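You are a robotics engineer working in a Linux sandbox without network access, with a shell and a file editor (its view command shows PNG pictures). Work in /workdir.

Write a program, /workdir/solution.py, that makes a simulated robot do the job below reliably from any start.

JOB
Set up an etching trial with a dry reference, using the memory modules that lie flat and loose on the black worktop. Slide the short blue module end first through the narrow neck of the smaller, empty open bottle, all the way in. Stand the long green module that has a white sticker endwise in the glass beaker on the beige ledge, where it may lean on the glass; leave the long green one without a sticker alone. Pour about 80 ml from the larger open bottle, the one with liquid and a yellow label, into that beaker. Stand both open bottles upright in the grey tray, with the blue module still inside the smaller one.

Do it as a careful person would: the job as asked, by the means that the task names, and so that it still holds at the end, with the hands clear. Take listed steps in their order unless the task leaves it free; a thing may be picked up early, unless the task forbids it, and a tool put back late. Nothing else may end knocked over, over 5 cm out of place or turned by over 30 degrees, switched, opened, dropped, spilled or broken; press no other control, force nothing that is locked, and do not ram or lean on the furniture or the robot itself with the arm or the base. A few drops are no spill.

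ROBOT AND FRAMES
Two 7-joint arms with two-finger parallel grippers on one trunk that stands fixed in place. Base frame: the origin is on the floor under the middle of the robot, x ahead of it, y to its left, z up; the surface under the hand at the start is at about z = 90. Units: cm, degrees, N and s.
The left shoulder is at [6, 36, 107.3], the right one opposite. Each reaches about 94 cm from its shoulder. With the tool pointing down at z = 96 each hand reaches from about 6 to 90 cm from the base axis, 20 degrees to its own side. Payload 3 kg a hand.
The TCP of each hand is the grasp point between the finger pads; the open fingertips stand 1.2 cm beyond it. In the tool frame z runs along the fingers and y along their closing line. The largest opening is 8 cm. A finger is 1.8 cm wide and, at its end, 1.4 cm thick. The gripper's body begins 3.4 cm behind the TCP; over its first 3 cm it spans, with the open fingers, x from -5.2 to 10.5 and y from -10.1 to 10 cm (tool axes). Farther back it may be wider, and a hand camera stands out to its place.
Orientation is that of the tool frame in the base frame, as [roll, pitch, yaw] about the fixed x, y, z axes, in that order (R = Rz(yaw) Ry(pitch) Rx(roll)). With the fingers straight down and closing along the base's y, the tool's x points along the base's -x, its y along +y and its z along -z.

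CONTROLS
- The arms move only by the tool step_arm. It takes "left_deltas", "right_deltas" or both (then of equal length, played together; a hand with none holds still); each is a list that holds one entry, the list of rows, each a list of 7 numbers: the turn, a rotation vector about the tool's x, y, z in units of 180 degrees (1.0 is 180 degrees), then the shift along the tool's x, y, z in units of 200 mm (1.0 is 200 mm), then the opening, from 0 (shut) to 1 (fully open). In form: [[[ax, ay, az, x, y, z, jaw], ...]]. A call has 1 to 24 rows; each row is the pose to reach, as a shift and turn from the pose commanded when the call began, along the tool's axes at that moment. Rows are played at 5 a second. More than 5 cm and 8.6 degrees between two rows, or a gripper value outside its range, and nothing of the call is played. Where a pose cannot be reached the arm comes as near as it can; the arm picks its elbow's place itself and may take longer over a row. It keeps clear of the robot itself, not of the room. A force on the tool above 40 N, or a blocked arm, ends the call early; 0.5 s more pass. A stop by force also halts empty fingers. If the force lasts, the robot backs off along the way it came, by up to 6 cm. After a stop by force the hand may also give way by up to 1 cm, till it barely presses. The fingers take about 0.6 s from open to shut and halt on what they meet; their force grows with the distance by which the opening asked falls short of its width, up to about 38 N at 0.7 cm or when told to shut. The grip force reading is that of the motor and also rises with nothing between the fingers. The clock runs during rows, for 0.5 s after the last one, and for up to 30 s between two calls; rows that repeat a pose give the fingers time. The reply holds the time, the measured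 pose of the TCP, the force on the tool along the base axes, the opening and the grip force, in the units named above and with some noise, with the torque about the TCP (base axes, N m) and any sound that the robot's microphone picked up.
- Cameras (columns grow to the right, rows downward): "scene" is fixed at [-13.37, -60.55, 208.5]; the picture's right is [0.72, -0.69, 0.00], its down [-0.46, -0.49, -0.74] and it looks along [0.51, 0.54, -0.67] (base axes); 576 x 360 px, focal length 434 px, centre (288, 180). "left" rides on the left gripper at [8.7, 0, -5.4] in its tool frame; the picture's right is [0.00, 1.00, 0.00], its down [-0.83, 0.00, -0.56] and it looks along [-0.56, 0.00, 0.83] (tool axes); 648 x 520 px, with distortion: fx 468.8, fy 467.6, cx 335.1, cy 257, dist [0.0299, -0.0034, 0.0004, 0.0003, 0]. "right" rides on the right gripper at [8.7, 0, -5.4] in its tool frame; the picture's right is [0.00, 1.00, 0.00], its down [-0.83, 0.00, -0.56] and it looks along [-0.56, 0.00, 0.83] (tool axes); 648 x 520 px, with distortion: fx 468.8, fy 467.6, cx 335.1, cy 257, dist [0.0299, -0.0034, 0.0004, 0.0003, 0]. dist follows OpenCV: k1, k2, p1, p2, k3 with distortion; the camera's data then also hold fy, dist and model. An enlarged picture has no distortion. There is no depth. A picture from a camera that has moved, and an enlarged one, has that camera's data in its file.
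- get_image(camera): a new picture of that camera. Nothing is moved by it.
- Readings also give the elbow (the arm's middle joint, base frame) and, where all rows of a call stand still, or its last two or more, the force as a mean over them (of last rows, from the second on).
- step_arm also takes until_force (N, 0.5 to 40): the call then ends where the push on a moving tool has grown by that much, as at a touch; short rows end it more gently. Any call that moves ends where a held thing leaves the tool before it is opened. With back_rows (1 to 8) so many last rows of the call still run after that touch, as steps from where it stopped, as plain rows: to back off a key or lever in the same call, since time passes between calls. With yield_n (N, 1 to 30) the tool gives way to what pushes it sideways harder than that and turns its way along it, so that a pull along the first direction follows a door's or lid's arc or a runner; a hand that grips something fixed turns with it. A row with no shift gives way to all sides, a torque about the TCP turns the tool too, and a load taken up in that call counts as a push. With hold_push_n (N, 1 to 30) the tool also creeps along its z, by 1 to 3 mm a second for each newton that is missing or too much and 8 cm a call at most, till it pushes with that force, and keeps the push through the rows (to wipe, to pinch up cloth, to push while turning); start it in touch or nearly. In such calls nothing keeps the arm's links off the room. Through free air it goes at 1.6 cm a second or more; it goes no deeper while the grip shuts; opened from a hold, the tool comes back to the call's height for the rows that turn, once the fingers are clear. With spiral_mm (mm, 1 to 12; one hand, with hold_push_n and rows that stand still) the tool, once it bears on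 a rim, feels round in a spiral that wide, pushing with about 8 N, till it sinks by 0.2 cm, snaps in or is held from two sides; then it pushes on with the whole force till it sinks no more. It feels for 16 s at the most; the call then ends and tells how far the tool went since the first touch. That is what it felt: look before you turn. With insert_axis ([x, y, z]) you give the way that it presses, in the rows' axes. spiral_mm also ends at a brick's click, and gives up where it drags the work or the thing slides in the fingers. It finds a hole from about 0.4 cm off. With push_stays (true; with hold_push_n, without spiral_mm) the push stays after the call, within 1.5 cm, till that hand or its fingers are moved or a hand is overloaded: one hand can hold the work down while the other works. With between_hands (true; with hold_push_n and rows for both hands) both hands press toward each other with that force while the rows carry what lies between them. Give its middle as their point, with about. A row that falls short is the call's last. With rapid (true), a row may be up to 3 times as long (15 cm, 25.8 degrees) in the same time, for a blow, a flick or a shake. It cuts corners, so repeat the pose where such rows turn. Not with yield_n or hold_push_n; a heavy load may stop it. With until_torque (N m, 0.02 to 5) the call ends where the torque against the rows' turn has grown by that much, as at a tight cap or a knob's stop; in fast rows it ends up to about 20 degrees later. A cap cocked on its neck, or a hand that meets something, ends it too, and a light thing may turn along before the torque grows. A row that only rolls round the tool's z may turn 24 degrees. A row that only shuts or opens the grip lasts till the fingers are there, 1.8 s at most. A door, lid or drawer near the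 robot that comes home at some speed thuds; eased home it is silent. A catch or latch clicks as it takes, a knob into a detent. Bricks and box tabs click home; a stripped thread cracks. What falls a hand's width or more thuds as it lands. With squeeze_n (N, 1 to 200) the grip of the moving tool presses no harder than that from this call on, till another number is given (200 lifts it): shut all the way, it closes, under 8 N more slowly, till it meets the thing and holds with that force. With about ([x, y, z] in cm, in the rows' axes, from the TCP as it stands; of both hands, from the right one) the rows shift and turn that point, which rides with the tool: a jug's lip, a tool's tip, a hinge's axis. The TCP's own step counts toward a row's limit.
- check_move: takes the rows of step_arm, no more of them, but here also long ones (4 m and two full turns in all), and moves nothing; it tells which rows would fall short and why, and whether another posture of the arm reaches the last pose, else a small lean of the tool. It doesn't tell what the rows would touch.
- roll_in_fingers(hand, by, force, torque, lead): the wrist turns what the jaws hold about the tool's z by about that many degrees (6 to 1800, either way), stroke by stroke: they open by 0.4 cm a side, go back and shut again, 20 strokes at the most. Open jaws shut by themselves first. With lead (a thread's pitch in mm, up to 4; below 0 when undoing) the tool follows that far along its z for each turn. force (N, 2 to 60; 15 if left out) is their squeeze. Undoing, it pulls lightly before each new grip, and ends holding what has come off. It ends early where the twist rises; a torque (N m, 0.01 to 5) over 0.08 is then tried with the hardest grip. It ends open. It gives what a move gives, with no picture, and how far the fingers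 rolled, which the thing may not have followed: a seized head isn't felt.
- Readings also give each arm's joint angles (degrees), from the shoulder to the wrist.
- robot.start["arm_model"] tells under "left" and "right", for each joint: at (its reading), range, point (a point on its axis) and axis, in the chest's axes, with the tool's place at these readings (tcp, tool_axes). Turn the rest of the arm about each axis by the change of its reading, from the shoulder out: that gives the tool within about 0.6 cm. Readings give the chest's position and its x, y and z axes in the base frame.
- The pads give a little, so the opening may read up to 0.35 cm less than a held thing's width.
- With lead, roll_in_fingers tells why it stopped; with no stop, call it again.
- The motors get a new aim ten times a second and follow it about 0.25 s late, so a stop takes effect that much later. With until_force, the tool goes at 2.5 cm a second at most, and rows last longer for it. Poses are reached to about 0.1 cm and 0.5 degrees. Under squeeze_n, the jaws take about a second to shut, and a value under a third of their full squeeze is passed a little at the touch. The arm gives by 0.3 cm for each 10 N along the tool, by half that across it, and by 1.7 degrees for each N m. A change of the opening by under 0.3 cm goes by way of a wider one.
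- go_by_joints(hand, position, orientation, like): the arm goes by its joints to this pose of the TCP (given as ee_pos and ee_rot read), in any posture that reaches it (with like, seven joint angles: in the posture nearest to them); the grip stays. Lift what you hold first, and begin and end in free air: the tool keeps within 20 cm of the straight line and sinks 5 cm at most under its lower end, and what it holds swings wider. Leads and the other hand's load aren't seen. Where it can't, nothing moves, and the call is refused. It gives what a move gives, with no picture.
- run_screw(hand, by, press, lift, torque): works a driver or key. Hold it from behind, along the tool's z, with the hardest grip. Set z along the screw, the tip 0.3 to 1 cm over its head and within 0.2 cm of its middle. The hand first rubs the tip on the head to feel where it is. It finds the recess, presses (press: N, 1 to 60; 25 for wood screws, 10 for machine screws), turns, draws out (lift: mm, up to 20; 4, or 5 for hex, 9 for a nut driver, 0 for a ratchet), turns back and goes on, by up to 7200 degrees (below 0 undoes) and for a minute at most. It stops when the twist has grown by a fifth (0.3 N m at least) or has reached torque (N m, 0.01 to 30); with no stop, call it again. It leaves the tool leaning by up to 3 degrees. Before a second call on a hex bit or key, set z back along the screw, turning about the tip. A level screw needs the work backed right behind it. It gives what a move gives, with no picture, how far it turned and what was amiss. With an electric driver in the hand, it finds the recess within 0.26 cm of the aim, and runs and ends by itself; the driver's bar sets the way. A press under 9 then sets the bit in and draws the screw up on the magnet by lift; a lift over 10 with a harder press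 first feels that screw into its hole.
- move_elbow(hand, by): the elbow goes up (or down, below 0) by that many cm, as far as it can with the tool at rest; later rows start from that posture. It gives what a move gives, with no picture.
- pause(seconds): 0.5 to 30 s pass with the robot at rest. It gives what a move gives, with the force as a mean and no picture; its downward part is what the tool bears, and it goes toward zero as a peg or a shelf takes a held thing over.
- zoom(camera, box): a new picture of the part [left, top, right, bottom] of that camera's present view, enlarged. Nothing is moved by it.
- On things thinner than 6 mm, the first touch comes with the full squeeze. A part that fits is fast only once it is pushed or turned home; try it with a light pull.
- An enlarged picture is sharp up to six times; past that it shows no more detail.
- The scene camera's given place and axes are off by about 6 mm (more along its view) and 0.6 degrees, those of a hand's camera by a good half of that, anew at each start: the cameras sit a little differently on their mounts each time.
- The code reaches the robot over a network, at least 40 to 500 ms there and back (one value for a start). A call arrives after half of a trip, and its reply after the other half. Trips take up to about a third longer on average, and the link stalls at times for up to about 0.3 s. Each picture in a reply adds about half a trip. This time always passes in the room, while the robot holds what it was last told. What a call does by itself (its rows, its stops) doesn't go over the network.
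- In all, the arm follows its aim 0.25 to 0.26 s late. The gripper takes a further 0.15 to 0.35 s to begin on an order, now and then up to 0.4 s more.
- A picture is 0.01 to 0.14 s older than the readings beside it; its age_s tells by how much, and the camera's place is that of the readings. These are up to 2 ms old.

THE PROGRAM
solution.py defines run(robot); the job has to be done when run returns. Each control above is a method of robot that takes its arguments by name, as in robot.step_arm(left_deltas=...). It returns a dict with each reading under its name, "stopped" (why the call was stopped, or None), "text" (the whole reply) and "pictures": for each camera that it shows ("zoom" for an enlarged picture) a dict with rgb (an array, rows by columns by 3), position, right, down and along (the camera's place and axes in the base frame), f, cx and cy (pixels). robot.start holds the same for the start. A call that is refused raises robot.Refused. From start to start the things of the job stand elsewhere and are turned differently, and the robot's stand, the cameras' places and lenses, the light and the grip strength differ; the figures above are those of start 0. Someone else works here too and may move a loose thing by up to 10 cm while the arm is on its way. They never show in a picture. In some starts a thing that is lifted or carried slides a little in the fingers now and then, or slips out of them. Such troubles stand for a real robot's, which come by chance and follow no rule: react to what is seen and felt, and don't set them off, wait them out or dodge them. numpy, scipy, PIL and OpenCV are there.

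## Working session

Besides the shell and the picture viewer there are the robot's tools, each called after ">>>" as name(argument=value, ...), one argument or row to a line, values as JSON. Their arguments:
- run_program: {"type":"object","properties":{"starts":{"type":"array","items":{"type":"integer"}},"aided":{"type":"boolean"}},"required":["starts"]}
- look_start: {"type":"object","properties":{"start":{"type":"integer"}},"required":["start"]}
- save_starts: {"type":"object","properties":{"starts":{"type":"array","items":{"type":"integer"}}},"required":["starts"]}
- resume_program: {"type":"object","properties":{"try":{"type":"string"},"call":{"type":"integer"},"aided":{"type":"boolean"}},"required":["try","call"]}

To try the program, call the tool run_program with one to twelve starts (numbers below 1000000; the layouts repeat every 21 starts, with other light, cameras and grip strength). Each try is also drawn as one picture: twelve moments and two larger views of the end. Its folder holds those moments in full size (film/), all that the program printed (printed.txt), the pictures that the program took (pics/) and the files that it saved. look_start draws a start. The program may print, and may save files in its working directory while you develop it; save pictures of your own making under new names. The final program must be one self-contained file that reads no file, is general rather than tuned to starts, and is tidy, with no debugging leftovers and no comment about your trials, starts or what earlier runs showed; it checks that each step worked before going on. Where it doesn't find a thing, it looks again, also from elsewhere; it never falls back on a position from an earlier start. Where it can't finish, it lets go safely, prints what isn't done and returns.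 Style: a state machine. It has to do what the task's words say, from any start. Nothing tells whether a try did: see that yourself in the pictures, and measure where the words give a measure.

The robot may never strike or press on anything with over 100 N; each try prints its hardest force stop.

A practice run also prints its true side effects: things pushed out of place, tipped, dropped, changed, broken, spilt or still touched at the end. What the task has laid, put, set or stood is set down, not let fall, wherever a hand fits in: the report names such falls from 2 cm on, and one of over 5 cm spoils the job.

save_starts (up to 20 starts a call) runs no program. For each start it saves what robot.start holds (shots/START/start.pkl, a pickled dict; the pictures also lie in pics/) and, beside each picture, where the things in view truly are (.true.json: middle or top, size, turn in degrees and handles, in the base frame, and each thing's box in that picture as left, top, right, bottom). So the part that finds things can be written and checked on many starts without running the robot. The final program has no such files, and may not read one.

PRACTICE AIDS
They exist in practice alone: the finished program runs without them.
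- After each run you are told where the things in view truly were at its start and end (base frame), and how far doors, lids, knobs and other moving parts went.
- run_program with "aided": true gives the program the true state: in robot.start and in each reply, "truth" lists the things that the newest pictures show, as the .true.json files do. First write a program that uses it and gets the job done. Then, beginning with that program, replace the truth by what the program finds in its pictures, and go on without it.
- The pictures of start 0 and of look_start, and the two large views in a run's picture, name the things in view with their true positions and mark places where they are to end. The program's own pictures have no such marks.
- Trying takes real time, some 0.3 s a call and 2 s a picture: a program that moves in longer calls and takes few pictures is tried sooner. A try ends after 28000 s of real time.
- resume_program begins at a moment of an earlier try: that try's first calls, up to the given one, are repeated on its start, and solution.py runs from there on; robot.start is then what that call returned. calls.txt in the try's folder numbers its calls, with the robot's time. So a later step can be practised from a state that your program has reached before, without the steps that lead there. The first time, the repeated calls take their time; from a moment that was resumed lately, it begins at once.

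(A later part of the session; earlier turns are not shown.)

```bash
cd /workdir; wc -l src/*.py; cat src/e_job.py
```

```text
  117 src/a_core.py
  126 src/b_arm.py
  388 src/c_move.py
  493 src/d_eye.py
  612 src/e_job.py
 1736 total


# ---------------------------------------------------------------- grasps and placings

BITE = {"blue": 0.7, "green": 1.1}   # from a module's end to where the fingers' lower corner meets it
MODULE_OPENING = 4.6
LEAN = 20                            # of the green module in the beaker


def camera_at(eye, target, roll):
    """The tool pose whose camera looks from the eye at the target."""
    along = unit(target - eye)
    return pose(spin(along, roll) @ axes(along, (0.01, 1, 0.01)), eye) @ inverse(CAMERA_MOUNT)


def view_options(arm, name, T):
    """Places where an arm's camera sees a thing past the other arm, and best not through glass."""
    room, (centres, radii) = arm.room, arm.other.occupied()
    points, options = apply(T, PATTERNS[name].points), []
    glasses = [(glass, inverse(place)) for glass, place in room.things.items() if glass in GLASS and glass != name]
    for towards, rise, distance in product(range(0, 360, 30), (35, 50, 65, 80), (36, 52, 68)):
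        eye = points.mean(0) + slope(towards, rise) * distance
        rays = np.linspace(points[::6], eye, 20)[1:]
        hidden = (cdist(rays.reshape(-1, 3), centres) < radii).any(1).reshape(len(rays), -1).any(0).mean()
        if hidden < 0.6 and abs(slope(towards, rise) @ T[:3, 2]) > 0.5:
            blurred = sum((thing_distance(glass, apply(frame, rays)) < 0).any(0).mean() for glass, frame in glasses)
            cost = 8 * hidden + 3 * blurred + abs(rise - 65) / 20 + distance / 40 + 6 * room.has_failed_from(eye, 18)
            options += [Option(cost, [camera_at(eye, points.mean(0), roll)]) for roll in range(0, 360, 90)]
    return options


def module_grasp(name, module, end, tilt):
    """Fingers on the long edges near one end of a flat module, tilted towards its free end."""
    free = 0 if end > 0 else 180
    rotation = axes(slope(free, tilt - 90), slope(free, tilt))
    corner = -heading(free) * (MODULES[name][0] / 2 - BITE[name]) - UP * 0.1
    upper = module if module[2, 2] > 0 else module @ TURNED_OVER
    return upper @ pose(rotation, corner - rotation @ (-FINGER_HALF_WIDTH, 0, FINGER_TIP))


def crowding(room, grasp):
    """The cost of a grasp whose fingers would come down on the module that is to be left alone."""
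    if "plain" not in room.things:
        return 0
    tips = [(-FINGER_HALF_WIDTH, side * y, FINGER_TIP) for side in (1, -1) for y in np.arange(1.6, 3.8, 0.5)]
    return 6 * (thing_distance("plain", apply(inverse(room.things["plain"]) @ grasp, tips)).min() < 0.5)


def end_down(grip, position, facing, lean=0):
    """The tool pose that has a held module's free end at the position, pointing down."""
    end = -np.sign(inverse(grip.pose)[0, 3])
    side = np.sign((inverse(grip.pose) @ CAMERA_MOUNT)[2, 3])
    free_end = grip.pose @ pose(np.diag([end, end * side, side]), (end * MODULES[grip.name][0] / 2, 0, 0))
    return pose(axes(slope(facing, -lean), -UP), position) @ inverse(free_end)


def insertion_options(room, grip):
    """The camera is to look along the ledge, so that it sees the rim against a plain ground."""
    rim = room.place("sample") + UP * GLASS["sample"].height
    options = []
    for facing in range(0, 360, 15):
        poses = [end_down(grip, rim + UP * height, facing) for height in (3, -4.7)]
        cost = 2 * abs(heading(facing)[0]) + 6 * room.has_failed_from((poses[0] @ CAMERA_MOUNT)[:3, 3], 6)
        options.append(Option(cost, poses, facing))
    return options


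def standing_options(room, grip, away):
    """The module is to lean about towards the heading given, away from the side that is poured from."""
    floor = room.place("beaker") + UP * GLASS_FLOOR
    options = []
    for facing, side in product(range(0, 360, 15), (1, -1)):
        towards = heading(facing) * side
        off = abs(wrap(bearing(towards) - away))
        if off <= 100:
            poses = [end_down(grip, floor + UP * 11, facing), end_down(grip, floor + UP * 4, facing),
                     end_down(grip, floor + UP * 0.7 - towards, facing, side * LEAN)]
            options.append(Option((off / 50) ** 2, poses))
    return options


def bottle_grasps(name, bottle, to_pour):
    """Round the body from the side to pour, else round the neck from above."""
    glass, options = GLASS[name], []
    height, short, pitches = (7.0, 0.7, (20, 30, 12)) if to_pour else (glass.height - 1.0, 0, (90, 70, 50))
    for (rank, pitch), yaw in product(enumerate(pitches), range(0, 360, 15 if to_pour else 30)):
        grasp = pose(axes(slope(yaw, -pitch), slope(yaw, 90 - pitch)), bottle + UP * height - heading(yaw) * short)
        above = shifted(grasp, UP * (glass.height - height + 3))
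        options.append(Option(rank * 0.7, [shifted(above, UP * 2 - heading(yaw) * 2), above, grasp]))
    return options


def pour_pose(grip, beaker, way, twist, tilt):
    """The tool pose that has the bottle tilted towards a heading, with its lip close over the beaker."""
    bottle, tilting = GLASS[grip.name], spin(heading(way + 90), tilt)
    tilts = (0, 30, 50, 70, 80)
    lip = (beaker + UP * np.interp(tilt, tilts, (16.2, 15.2, 14.2, 12.6, 12.0))
           - heading(way) * np.interp(tilt, tilts, (7.8, 4.8, 2.7, 1.2, 0.7)))
    foot = lip - tilting @ (heading(way) * bottle.neck + UP * bottle.height)
    turn = spin(UP, way + twist - bearing(inverse(grip.pose)[:3, 2]))
    return pose(tilting @ turn, foot) @ inverse(grip.pose)


def pour_options(room, grip, tool):
    beaker, options = room.place("beaker"), []
    for turn, twist in product(range(-90, 91, 15), range(-90, 91, 30)):
        way = bearing(tool[:3, 2]) + turn - twist
        options.append(Option(abs(turn) / 90 + abs(twist) / 120,
                              [pour_pose(grip, beaker, way, twist, tilt) for tilt in (0, 30, 50, 70, 80, 90, 98)],
                              (way, twist)))
    return options


def setting_options(grip, tool, spots):
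    """An upright bottle comes down on one of the spots, each given with its cost."""
    rotation = (tool @ grip.pose)[:3, :3]
    upright = spin(UP, bearing(rotation[:, 0]))
    options = []
    for (cost, spot), turn in product(spots, range(-150, 151, 15)):
        down = pose(spin(UP, turn) @ upright, spot) @ inverse(grip.pose)
        options.append(Option(cost + abs(turn) / 120, [shifted(down, UP * 5.2), shifted(down, UP * 2.2)]))
    return options


def tray_spots(room, name):
    """A place at each end of the tray; the first choice is the end farther from the other bottle."""
    spots = [apply(room.things["tray"], (side * (7.4 - GLASS[name].radius), 0, 0.2)) for side in (1, -1)]
    other, = set(BOTTLES) - {name}
    spots.sort(key=lambda spot: -np.linalg.norm(spot - room.place(other)))
    return list(zip((0, 1.5), spots))


def foot_of(name, module):
    """The middle of a module's lower end."""
    return min(apply(module, np.array([(1, 0, 0), (-1, 0, 0)]) * MODULES[name] / 2), key=lambda end: end[2])


def on_floor(name, module):
    """A module's pose when it has sunk straight down to the floor of a glass."""
    return shifted(module, UP * (TABLE + GLASS_FLOOR - foot_of(name, module)[2]))


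def stands_in(room, name, module, glass):
    """Whether a module has its lower end on the floor of a glass."""
    foot = foot_of(name, module) - room.place(glass)
    return np.linalg.norm(foot[:2]) < GLASS[glass].radius and foot[2] < 2 and abs(module[2, 0]) > 0.7


def in_tray(room, name):
    local = apply(inverse(room.things["tray"]), room.place(name))
    return (np.abs(local[:2]) < TRAY[:2] / 2 - GLASS[name].radius).all()


# ---------------------------------------------------------------- the state machine

POUR_ML = 80
NEWTONS_PER_ML = 0.0098
ML_PER_DEGREE = 8.7   # what the large bottle gives for each degree of tilt, once it flows
TRIES = 6


class State(Enum):
    ORIENT = auto()
    SURVEY = auto()
    PICK_MODULE = auto()
    INSERT = auto()
    STAND = auto()
    CONFIRM = auto()
    PICK_BOTTLE = auto()
    POUR = auto()
    STOW = auto()
    CHECK = auto()
    RECOVER = auto()
    GIVE_UP = auto()
    DONE = auto()


Step = namedtuple("Step", "words thing target pick use")
STEPS = (
    Step("the blue module into the small bottle", "blue", "sample", State.PICK_MODULE, State.INSERT),
    Step("the green module into the beaker", "green", "beaker", State.PICK_MODULE, State.STAND),
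    Step(f"{POUR_ML} ml into the beaker", "etchant", "beaker", State.PICK_BOTTLE, State.POUR),
    Step("the large bottle into the tray", "etchant", "tray", State.PICK_BOTTLE, State.STOW),
    Step("the small bottle into the tray", "sample", "tray", State.PICK_BOTTLE, State.STOW),
)


class Job:
    """Each state is a method that does its part, checks it and returns the next state."""

    def __init__(self, robot):
        self.room = Room()
        self.left, self.right = self.arms = [Arm(robot, side, self.room) for side in ("left", "right")]
        self.left.other, self.right.other = self.right, self.left
        self.todo = list(STEPS)
        self.oriented = False
        self.troubles = Counter()
        self.bad_grasps = []   # from which no way led on
        self.full_weight = None
        self.poured = 0.0

    def run(self):
        state = State.ORIENT
        while state is not State.DONE:
            try:
                state = getattr(self, state.name.lower())()
            except Trouble as trouble:
                print(f"{state.name}: {trouble}")
                self.troubles[len(self.todo)] += 1
                state = State.RECOVER if self.troubles[len(self.todo)] <= TRIES else State.GIVE_UP

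    @property
    def step(self):
        return self.todo[0]

    @property
    def holder(self):
        return next((arm for arm in self.arms if arm.grip), None)

    def step_done(self):
        print(f"Done: {self.todo.pop(0).words}.")
        self.room.poor_views.clear()
        if not self.todo:
            return State.CHECK
        return self.step.use if self.holder else State.SURVEY

    # ---- looking

    def note(self, name, T):
        """Record where a thing is, and move the module in it along. Returns how far it has moved."""
        shift = T[:3, 3] - self.room.things.get(name, T)[:3, 3]
        if name == "beaker" and STEPS[1] not in self.todo:
            self.room.things["green"] = shifted(self.room.things["green"], shift)
        self.room.things[name] = T
        return shift

    def look_again(self, name, view, finder=find_near):
        """Refine a thing's place from a new picture. Returns the correction, which has to be small."""
        known, T = self.room.things[name], finder(name, view, self.room)
        if T is None:
            self.room.poor_views.append(view.position)
            raise Trouble(f"the {name} is not where it was")
        shift = self.note(name, T)
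        if np.linalg.norm(shift) > 1.8 or (name not in GLASS and gap(known, T)[1] > 8):
            raise Trouble(f"the {name} has been moved")
        return shift

    def watch(self, arm, name):
        """Look again at a thing with the camera of an arm that has been aimed at it."""
        return self.look_again(name, close_view(arm, name, self.room.things[name], 5))

    def note_all(self, names, views):
        """Find things in the pictures, the easier ones first. Returns those that were not seen."""
        missing = []
        for name in sorted(names, key=list(PATTERNS).index):
            T = find(name, views, self.room)
            if T is None:
                missing.append(name)
            else:
                self.note(name, T)
        return missing

    def overview(self):
        """A picture from high over the ledge with each hand."""
        x, y = self.room.corner
        inner_first = sorted(self.arms, key=lambda arm: arm.outwards * arm.T[1, 3])
        placed = [arm for arm in inner_first if self.hover(arm, x - 14, y + 44 + arm.outwards * 22)]
        return [take_view(arm) for arm in placed]

    def hover(self, arm, x, y):
        options = [Option(back / 5 + down / 5, [camera_at(np.array([x - back, y, TABLE + 58 - down]),
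                                                          np.array([x, y, TABLE]), roll)])
                   for back, down, roll in product((0, 6, 12), (0, 6), (0, 180))]
        return arm.go(options) is not None

    def observe(self, arm):
        """Aim an arm's camera at the target that the other arm is about to go to."""
        if not arm.go(view_options(arm, self.step.target, self.room.things[self.step.target])):
            raise Trouble(f"there is no view of the {self.step.target}")

    def search(self, name):
        """Look for a thing from other places: where it was, then along the ledge and the worktop."""
        places = [self.room.corner + (dx, dy) for dx in ((8, -16) if name in MODULES else (-16, 8))
                  for dy in (40, 15, 65, 90)]
        if name in self.room.things:
            places[:0] = [self.room.place(name)[:2]] * 2
        for place in places:
            T = pose(position=(*place, TABLE))
            arm = self.holder.other if self.holder else self.by_distance(T[:3, 3])[0]
            if not self.holder:
                arm.other.park()
            if arm.go(view_options(arm, name, T)):
                view = take_view(arm)
                if not self.note_all([name], [view]):
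                    return
                self.room.poor_views.append(view.position)
        raise Trouble(f"the {name} was not found")

    def was_left_in_glass(self):
        """Whether the step's module left the fingers where it has to fall into its glass."""
        name, things = self.step.thing, self.room.things
        return (name in MODULES and name in things and self.step.target in things
                and stands_in(self.room, name, on_floor(name, things[name]), self.step.target))

    # ---- handling

    def by_distance(self, point):
        return sorted(self.arms, key=lambda arm: np.linalg.norm(point - arm.chain.shoulder))

    def reach_for(self, options, opening):
        """Bring an arm over the grasp from which the whole step is carried out with most ease."""
        name, choices = self.step.thing, []
        options = [option for option in options
                   if not any(np.less(gap(option.poses[-1], bad), (2, 12)).all() for bad in self.bad_grasps)]
        for arm in self.arms:
            arm.park()
        for arm in self.arms:
            least = np.inf
            for rank, plan in enumerate(islice(arm.plans(options, tool_balls(opening), [name]), 40)):
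                if least < plan.cost + 1 + rank / 2:
                    break
                thing = self.room.things.pop(name)
                onward = self.placing_plan(arm, plan.postures[-1], Grip(name, inverse(plan.poses[-1]) @ thing))
                self.room.things[name], arm.claimed = thing, arm.claimed[:0]
                if onward:
                    choices.append((plan.cost + onward.cost, arm, plan))
                    least = min(least, choices[-1][0])
        for _, arm, plan in sorted(choices, key=lambda choice: choice[0]):
            if arm.start_on(plan):
                arm.asked_opening = opening
                return arm, plan.option
        raise Trouble(f"there is no way to take the {name}")

    def placing_plan(self, arm, posture, grip):
        """The best way to bring a held thing to the step's target while the other hand can watch, or None."""
        target, options = self.step.target, self.placing_options(grip, arm.chain.tool(posture))
        if grip.name in MODULES:
            plans = arm.plans(options, tool_balls(MODULES[grip.name][1], grip), [target])
        else:
            plans = arm.carry_plans(posture, options, grip)
        for plan in islice(plans, 4):
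            arm.claim(plan)
            if self.step.use is State.INSERT or any(arm.other.plans(
                    view_options(arm.other, target, self.room.things[target]), arm.other.balls())):
                return plan
        return None

    def approach(self):
        """Plan the held thing's way, bring a module over the target, and aim the other camera. Returns arm and plan."""
        arm = self.holder
        arm.other.park()
        if arm.grip.name in MODULES:
            arm.rise()
        plan = self.placing_plan(arm, arm.posture, arm.grip)
        if not plan or (arm.grip.name in MODULES and not arm.start_on(plan)):
            self.bad_grasps.append(arm.origin @ inverse(arm.grip.pose))
            self.put_back(arm)
            raise Trouble(f"there is no way to the {self.step.target} with this grasp")
        if self.step.use is not State.INSERT:
            self.observe(arm.other)
        return arm, plan

    def placing_options(self, grip, tool):
        use = self.step.use
        if use is State.INSERT:
            return insertion_options(self.room, grip)
        if use is State.STAND:
            return standing_options(self.room, grip, bearing(self.room.place("beaker") - self.left.chain.shoulder))
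        if use is State.POUR:
            return pour_options(self.room, grip, tool)
        return setting_options(grip, tool, tray_spots(self.room, grip.name))

    def carry(self, arm, plan):
        """Carry a bottle while the other hand's camera watches the target. Returns the target's correction."""
        target = self.step.target
        shift = self.watch(arm.other, target)
        path = densify([arm.T] + plan.poses, 1, 4)[1:]
        for leg in np.array_split(path, int(np.ceil(len(path) / 18))):
            arm.follow([shifted(T, shift) for T in leg], speed=6, turn_rate=20)
            shift = shift + self.watch(arm.other, target)
        return shift

    def set_down(self, arm, poses, opening):
        """Lower what is held till it stands, let go and draw the fingers off."""
        if poses:
            arm.follow(poses, speed=4, until_force=4)
        if not arm.feel(-UP * 3.5, 2.5):
            raise Trouble(f"the {arm.grip.name} found nothing to stand on")
        arm.release(opening)
        arm.follow([shifted(arm.T, UP * 4)], speed=4)

    def let_go(self, arm):
        """Open the fingers that a thing has slipped from; it is expected below them."""
        name, T = arm.grip.name, arm.T @ arm.grip.pose
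        arm.grip, self.room.things[name] = None, T
        if arm.opening > 2:   # a bottle that has slid down may hang by its neck
            arm.feel(UP * (TABLE - T[2, 3]), 2.5)
        arm.set_opening(MODULE_OPENING if name in MODULES else FULL_OPENING)
        if not self.was_left_in_glass():
            self.room.things[name] = pose(arm.origin[:3, :3], (*T[:2, 3], arm.origin[2, 3]))

    def put_back(self, arm):
        """Set what an arm holds down where it was taken from or, a bottle, on a free spot of the ledge."""
        if arm.grip.name in MODULES:
            option = arm.go([Option(0, [shifted(arm.origin @ inverse(arm.grip.pose), UP)])])
        else:
            below = (arm.T @ arm.grip.pose)[:3, 3] * (1, 1, 0) + UP * TABLE
            spots = [arm.origin[:3, 3], below] + [below + heading(a) * 10 for a in range(0, 360, 45)]
            spots = [(np.linalg.norm(spot - below) / 10, spot) for spot in spots
                     if 5 < self.room.corner[0] - spot[0] < LEDGE_DEPTH - 5]
            plan = next(arm.carry_plans(arm.posture, setting_options(arm.grip, arm.T, spots), arm.grip), None)
            option = plan and plan.option
            if plan:
                arm.follow(plan.poses, speed=6, turn_rate=20)
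        if not option:
            raise Trouble(f"there is no way to put the {arm.grip.name} back")
        self.set_down(arm, option.poses, min(FULL_OPENING, arm.opening + 3))
        arm.rise()

    # ---- states

    def orient(self):
        """Find how each camera sits on its hand, and where the hood is."""
        views = []
        for x, y in ((40, 24), (38, 34), (46, 14), (40, 4)):
            for arm in self.arms:
                if arm.lens is None:
                    calibrate(arm)
            if all(arm.lens for arm in self.arms):
                views += [take_view(arm) for arm in self.arms]
                corner = find_corner(views)
                if corner is not None:
                    self.room.corner, self.oriented = corner, True
                    return State.SURVEY
            for arm in self.arms:
                self.hover(arm, x, y * arm.outwards)
        raise Trouble("the ledge was not found")

    def survey(self):
        """See where everything is now; search for what the next step needs."""
        if self.holder:
            self.search(self.step.target)
            return self.step.use
        names = {"tray", *GLASS, self.step.thing} | ({"plain"} if self.step.thing == "green" else set())
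        for name in self.note_all(names, self.overview()):
            if name in (self.step.thing, self.step.target) or (name in GLASS and name not in self.room.things):
                self.search(name)
        return self.step.pick

    def pick_module(self):
        name = self.step.thing
        module, options = self.room.things[name], []
        for end, tilt in product((1, -1), range(25, 51, 5)):
            grasp = module_grasp(name, module, end, tilt)
            cost = abs(tilt - 45) / 10 + crowding(self.room, grasp)
            options.append(Option(cost, [shifted(grasp, UP * 10), grasp], (end, tilt)))
        arm, option = self.reach_for(options, MODULE_OPENING)
        for height in (3, 0.6):
            self.look_again(name, take_view(arm))
            arm.follow([shifted(module_grasp(name, self.room.things[name], *option.note), UP * height)])
        if not arm.feel(-UP * 1.4, 2.0, 0.04):
            raise Trouble(f"nothing was felt beside the {name} module")
        arm.take(name, MODULES[name][1])
        arm.follow([shifted(arm.T, UP * 2)], speed=2)
        arm.grip = find_in_hand(arm, take_view(arm))
        return self.step.use

    def insert(self):
        """Line the module's end up with the neck in the hand's own camera, and slide it in."""
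        arm, (_, option, *_) = self.approach()
        arm.follow(option.poses[:1])
        for look in range(10):
            view = take_view(arm)
            arm.grip = find_in_hand(arm, view)
            if look:   # the first look is from too high up to show the neck
                self.look_again("sample", view, find_neck)
            aim = end_down(arm.grip, self.room.place("sample") + UP * (GLASS["sample"].height + 1.2), option.note)
            error = (aim - arm.T)[:3, 3] @ (arm.T @ arm.grip.pose)[:3, :3]
            print("  error", error, gap(aim, arm.T)[1])
            if (np.abs(error) < (0.3, 0.07, 0.25)).all() and gap(aim, arm.T)[1] < 2:
                arm.feel(-UP * 6.5, 1.5, 0.06)
                if aim[2, 3] - arm.T[2, 3] > 4.9:
                    break
                arm.follow([shifted(arm.T, UP * (aim - arm.T)[2, 3])], speed=3)
            else:
                arm.follow([aim], speed=3, until_force=4)
        else:
            raise Trouble("the blue module does not go through the neck")
        arm.release(MODULE_OPENING)
        arm.follow([shifted(arm.T, UP * 3)], speed=3)
        return State.CONFIRM

    def stand(self):
        """Lower the module onto the beaker's floor, already leaning, while the other hand watches the beaker."""
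        arm, plan = self.approach()
        way, shift = [T @ arm.grip.pose for T in plan.option.poses], np.zeros(3)
        for leg in (way[:1], way[1:2], way[2:]):
            arm.grip = find_in_hand(arm, take_view(arm))
            shift = shift + self.watch(arm.other, "beaker")
            arm.follow([shifted(T, shift) @ inverse(arm.grip.pose) for T in leg], speed=4, until_force=4)
        self.set_down(arm, [], MODULE_OPENING)
        return State.CONFIRM

    def confirm(self):
        """See that the module stands in its glass, from other places if need be; else go and look for it."""
        name, glass = self.step.thing, self.step.target
        expected = on_floor(name, self.room.things[name])
        arm = min(self.arms, key=lambda arm: gap(arm.T, expected)[0])
        pivots = [expected[:3, 3] + share * (expected[:3, 3] - foot_of(name, expected)) for share in (-0.3, 0.45)]
        view = take_view(arm)
        arm.rise()
        for more_views in (True, True, True, False):
            T = follow_module(name, view, expected, pivots, np.arange(-1, 1.1, 0.5))
            if T is not None and stands_in(self.room, name, T, glass):
                self.room.things[name] = T
                if glass in BOTTLES:
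                    del self.room.things[name]
                return self.step_done()
            self.room.poor_views.append(view.position)
            if more_views and arm.go(view_options(arm, name, expected)):
                view = close_view(arm, name, expected)
        print(f"The {name} module is not seen standing in the {glass}.")
        return State.SURVEY

    def pick_bottle(self):
        name, to_pour = self.step.thing, self.step.use is State.POUR
        arm, option = self.reach_for(bottle_grasps(name, self.room.place(name), to_pour), FULL_OPENING)
        arm.follow(option.poses[:1])
        shift = self.look_again(name, take_view(arm))
        arm.follow([shifted(option.poses[1], shift)], speed=4)
        shift = shift + self.look_again(name, take_view(arm))
        arm.follow([shifted(T, shift) for T in option.poses[1:]], speed=4, until_force=4)
        arm.take(name, 2 * (GLASS[name].radius if to_pour else GLASS[name].neck))
        arm.follow([shifted(arm.T, UP * 2)], speed=2)
        arm.check_grip()
        return self.step.use

    def pour(self):
        """Tilt in steps, and weigh after each what has left the bottle."""
        if self.full_weight is None:
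            self.full_weight = np.mean([self.holder.weigh(30) for _ in range(2)])
        arm, plan = self.approach()
        self.carry(arm, plan)

        def tilted(*tilts):
            return [pour_pose(arm.grip, self.room.place("beaker"), *plan.option.note, tilt) for tilt in tilts]

        try:
            arm.follow(tilted(0, 30, 50, 70), speed=6, turn_rate=15)
            tilt = 86.5
            while tilt < 98:
                self.watch(arm.other, "beaker")
                arm.follow(tilted(tilt), turn_rate=8)
                arm.weigh(5)
                self.poured = (self.full_weight - arm.weigh(30)) / NEWTONS_PER_ML
                print(f"At {tilt:.1f} degrees {self.poured:.0f} ml have been poured.")
                if self.poured > POUR_ML - 6:
                    break
                tilt += min(POUR_ML - self.poured, 45) / ML_PER_DEGREE
        finally:
            arm.follow(tilted(80, 70, 50, 30, 0), speed=8, turn_rate=20)
        if self.poured <= POUR_ML - 6:
            raise Trouble(f"only {self.poured:.0f} ml came out")
        return self.step_done()

    def stow(self):
        name = self.step.thing
        arm, plan = self.approach()
        shift = self.carry(arm, plan)
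        self.set_down(arm, [shifted(T, shift) for T in plan.option.poses], FULL_OPENING)
        arm.rise()
        self.look_again(name, take_view(arm))
        if not in_tray(self.room, name):
            raise Trouble(f"the {name} bottle does not stand in the tray")
        return self.step_done()

    def check(self):
        """With the hands clear, see that it all still holds."""
        for name in self.note_all({"tray", *GLASS}, self.overview()):
            self.search(name)
        self.todo = [step for step in STEPS if step.use is State.STOW and not in_tray(self.room, step.thing)]
        if self.todo:
            raise Trouble("a bottle is no longer in the tray")
        print("The job is done.")
        return State.DONE

    def recover(self):
        """Open a hand that has lost its load, get the hands up, and look anew."""
        for arm in self.arms:
            if arm.has_lost_grip():
                self.let_go(arm)
            arm.rise()
        if self.troubles[len(self.todo)] >= TRIES:
            return State.GIVE_UP
        if not self.oriented:
            return State.ORIENT
        if not self.todo:
            return State.CHECK
        return State.CONFIRM if self.was_left_in_glass() else State.SURVEY

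    def give_up(self):
        try:
            if self.holder:
                self.put_back(self.holder)
        except Trouble as trouble:
            print(f"The hand could not be emptied: {trouble}")
        print("Not done:", "; ".join(step.words for step in self.todo) or "the last check")
        return State.DONE


def run(robot):
    Job(robot).run()
```

```bash
cd /workdir; cat src/a_core.py; cat dev/build.sh; cat dev/spy.py
```

```text
"""Set up an etching trial: two memory modules, a measured pour, two bottles into the tray.

Units are cm and degrees. Poses are 4 x 4 matrices in the robot's base frame.
"""
from collections import Counter, namedtuple
from enum import Enum, auto
from functools import reduce
from itertools import islice, product

import cv2
import numpy as np
from scipy import ndimage
from scipy.spatial.distance import cdist
from scipy.spatial.transform import Rotation

UP = np.array([0.0, 0.0, 1.0])
TABLE = 90.0
FULL_OPENING = 8.0
FINGER_TIP, FINGER_HALF_WIDTH = 1.2, 0.9

# Glassware: overall height and radius, and the height of the shoulder and radius of the neck.
Glass = namedtuple("Glass", "height radius shoulder neck")
GLASS = {"sample": Glass(9.35, 2.8, 5.6, 2.03), "etchant": Glass(13.7, 3.6, 9.6, 2.03), "beaker": Glass(9.5, 3.6, 9.5, 3.6)}
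BOTTLES = ("sample", "etchant")
GLASS_FLOOR = 0.4
TRAY = np.array([19.5, 12.9, 3.2])
MODULES = {"blue": np.array([6.76, 3.0, 0.3]), "green": np.array([13.33, 3.15, 0.3]),
           "plain": np.array([13.33, 3.0, 0.2])}
TURNED_OVER = np.diag([-1.0, 1.0, -1.0, 1.0])


class Trouble(Exception):
    """A step did not work; the state machine decides how to go on."""


# ---------------------------------------------------------------- geometry

def unit(v):
    return np.asarray(v, float) / np.linalg.norm(v)


def heading(degrees):
    return np.array([np.cos(np.radians(degrees)), np.sin(np.radians(degrees)), 0.0])


def bearing(v):
    return np.degrees(np.arctan2(v[1], v[0]))


def slope(towards, degrees):
    """The unit vector that rises by that angle over a heading."""
    return heading(towards) * np.cos(np.radians(degrees)) + UP * np.sin(np.radians(degrees))


def wrap(degrees):
    return (degrees + 180) % 360 - 180


def pose(rotation=np.eye(3), position=(0, 0, 0)):
    T = np.eye(4)
    T[:3, :3], T[:3, 3] = rotation, position
    return T


def spin(axis, degrees):
    return Rotation.from_rotvec(unit(axis) * np.radians(degrees)).as_matrix()


def axes(z, x_hint):
    y = unit(np.cross(z, x_hint))
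    return np.column_stack([np.cross(y, unit(z)), y, unit(z)])


def shifted(T, by):
    return pose(T[:3, :3], T[:3, 3] + by)


def inverse(T):
    return np.linalg.inv(T)


def apply(T, points):
    return np.asarray(points, float) @ T[:3, :3].T + T[:3, 3]


def rotation_between(A, B):
    return Rotation.from_matrix(B[:3, :3] @ A[:3, :3].T).as_rotvec()


def gap(A, B):
    """Distance and angle between two poses."""
    return np.linalg.norm(B[:3, 3] - A[:3, 3]), np.degrees(np.linalg.norm(rotation_between(A, B)))


def blend(A, B, share):
    turned = Rotation.from_rotvec(rotation_between(A, B) * share).as_matrix()
    return pose(turned @ A[:3, :3], A[:3, 3] + share * (B[:3, 3] - A[:3, 3]))


def densify(poses, step, turn):
    """The path through the poses in steps of at most that length and angle."""
    path = [poses[0]]
    for A, B in zip(poses, poses[1:]):
        count = int(np.ceil(max(np.divide(gap(A, B), (step, turn)).max(), 1e-6)))
        path += [blend(A, B, k / count) for k in range(1, count + 1)]
    return path


def axis_turns(axis, radians):
    """Rotation matrices about a coordinate axis, one for each angle."""
    i, j = (axis + 1) % 3, (axis + 2) % 3
    R = np.zeros(np.shape(radians) + (3, 3))
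    R[..., axis, axis] = 1
    R[..., i, i] = R[..., j, j] = np.cos(radians)
    R[..., j, i] = np.sin(radians)
    R[..., i, j] = -R[..., j, i]
    return R
#!/bin/sh
# usage: build.sh stub|dev|final
cd /workdir
case $1 in
stub) cat src/a_core.py src/b_arm.py src/c_move.py src/d_eye.py dev/stub.py src/e_job.py dev/spy.py > solution.py;;
dev) cat src/a_core.py src/b_arm.py src/c_move.py src/d_eye.py src/e_job.py dev/spy.py > solution.py;;
final) cat src/a_core.py src/b_arm.py src/c_move.py src/d_eye.py src/e_job.py > solution.py;;
esac
python -c "import ast;ast.parse(open('solution.py').read())"; wc -l solution.py


import pickle, time, sys, builtins, traceback, os
OFFLINE='solution.py' not in sys._getframe().f_code.co_filename
LOG=sys.stdout if OFFLINE else open('log.txt','w')
def print(*a): builtins.print(*a,file=LOG,flush=True)
np.set_printoptions(precision=2, suppress=True, linewidth=200)
SPY=None; JOB=None; STATE=['']
class Spy:
    def __init__(s, robot): s.r=robot; s.start=robot.start; s.Refused=robot.Refused; s.n=0; s.truth={}; s.note(robot.start); s.t0=time.time()
    def note(s,r):
        t=r.get('truth') or []
        if isinstance(t,dict): t=t['things']
        for x in t:
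            if 'centre' in x and 'size' in x:
                n=x['name']
                if n=='memory module':
                    if x['size'][1]<3.1:
                        if x['tilt']<45: s.truth['plain']=x
                        continue
                    if x['tilt']==90 and x['yaw']==-116: continue
                s.truth[n]=x
    def __getattr__(s,name):
        def f(**k):
            t=time.time(); s.n+=1
            try: r=getattr(s.r,name)(**k)
            except s.Refused as e:
                s.n-=1; print('  REFUSED',name,k.get('hand'),np.round(k.get('position',0),1),np.round(k.get('like',0)),e); raise
            s.note(r)
            h='left' if ('left_deltas' in k or k.get('hand')=='left') else 'right'
            ex={a:b for a,b in k.items() if a not in('left_deltas','right_deltas','position','orientation','like','hand')}
            if name=='pause': print(' ',s.n,name,ex,'t',r['clock'],'L',r['left_mean force'],r['left_opening'],'R',r['right_mean force'],r['right_opening'],'real %.1f'%(time.time()-t))
            elif 'clock' in r: print(' ',s.n,name[:4],h[0],ex or '','t',r['clock'],'STOP '+r['stopped'] if r['stopped'] else '',r[h+'_ee_pos'],'F',r[h+'_contact_force'],'open',r[h+'_opening'],'q',np.round(r[h+'_joint angles']).astype(int).tolist(),'dev %.0f'%np.abs(np.subtract(k['like'],r[h+'_joint angles'])).max() if 'like' in k else '',[l for l in r['text'].split('\n') if 'sound' in l or 'hear' in l or 'short' in l] or '')
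            else:
                side=k['camera']; arm=getattr(JOB,side); STATE[1:]=[name[0]]; p=dict(r['pictures'][side if name=='get_image' else 'zoom'])
                if not OFFLINE:
                    p.update(T={a.side:a.T for a in JOB.arms},q={a.side:a.posture for a in JOB.arms},side=side,opening=arm.opening,truth=dict(s.truth),state=STATE[0],
                         grips={a.side:a.grip and tuple(a.grip) for a in JOB.arms},things=dict(JOB.room.things),corner=JOB.room.corner,left=len(JOB.todo),mount=arm.mount_error)
                    os.makedirs('v',exist_ok=True); fn='v/%03d_%s_%s%s'%(s.n,STATE[0],side[0],'z'*(name=='zoom')); cv2.imwrite(fn+'.png',p.pop('rgb')[...,::-1]); pickle.dump(p,open(fn+'.pkl','wb'))
                print(' ',s.n,name,side)
            return r
        return f
def snap(arm): return arm.robot.get_image(camera=arm.side)
def _wrap(name):
    f=getattr(Job,name)
    def g(self):
        STATE[0]=name; print('==',name,'real %.0f'%(time.time()-SPY.t0)); return f(self)
    setattr(Job,name,g)
for _s in State:
    if _s is not State.DONE: _wrap(_s.name.lower())
def run(robot):
    global SPY,JOB
    SPY=Spy(robot); JOB=Job(SPY)
    try: JOB.run()
    except Exception: print(traceback.format_exc())
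    print('END real %.0f'%(time.time()-SPY.t0))
```

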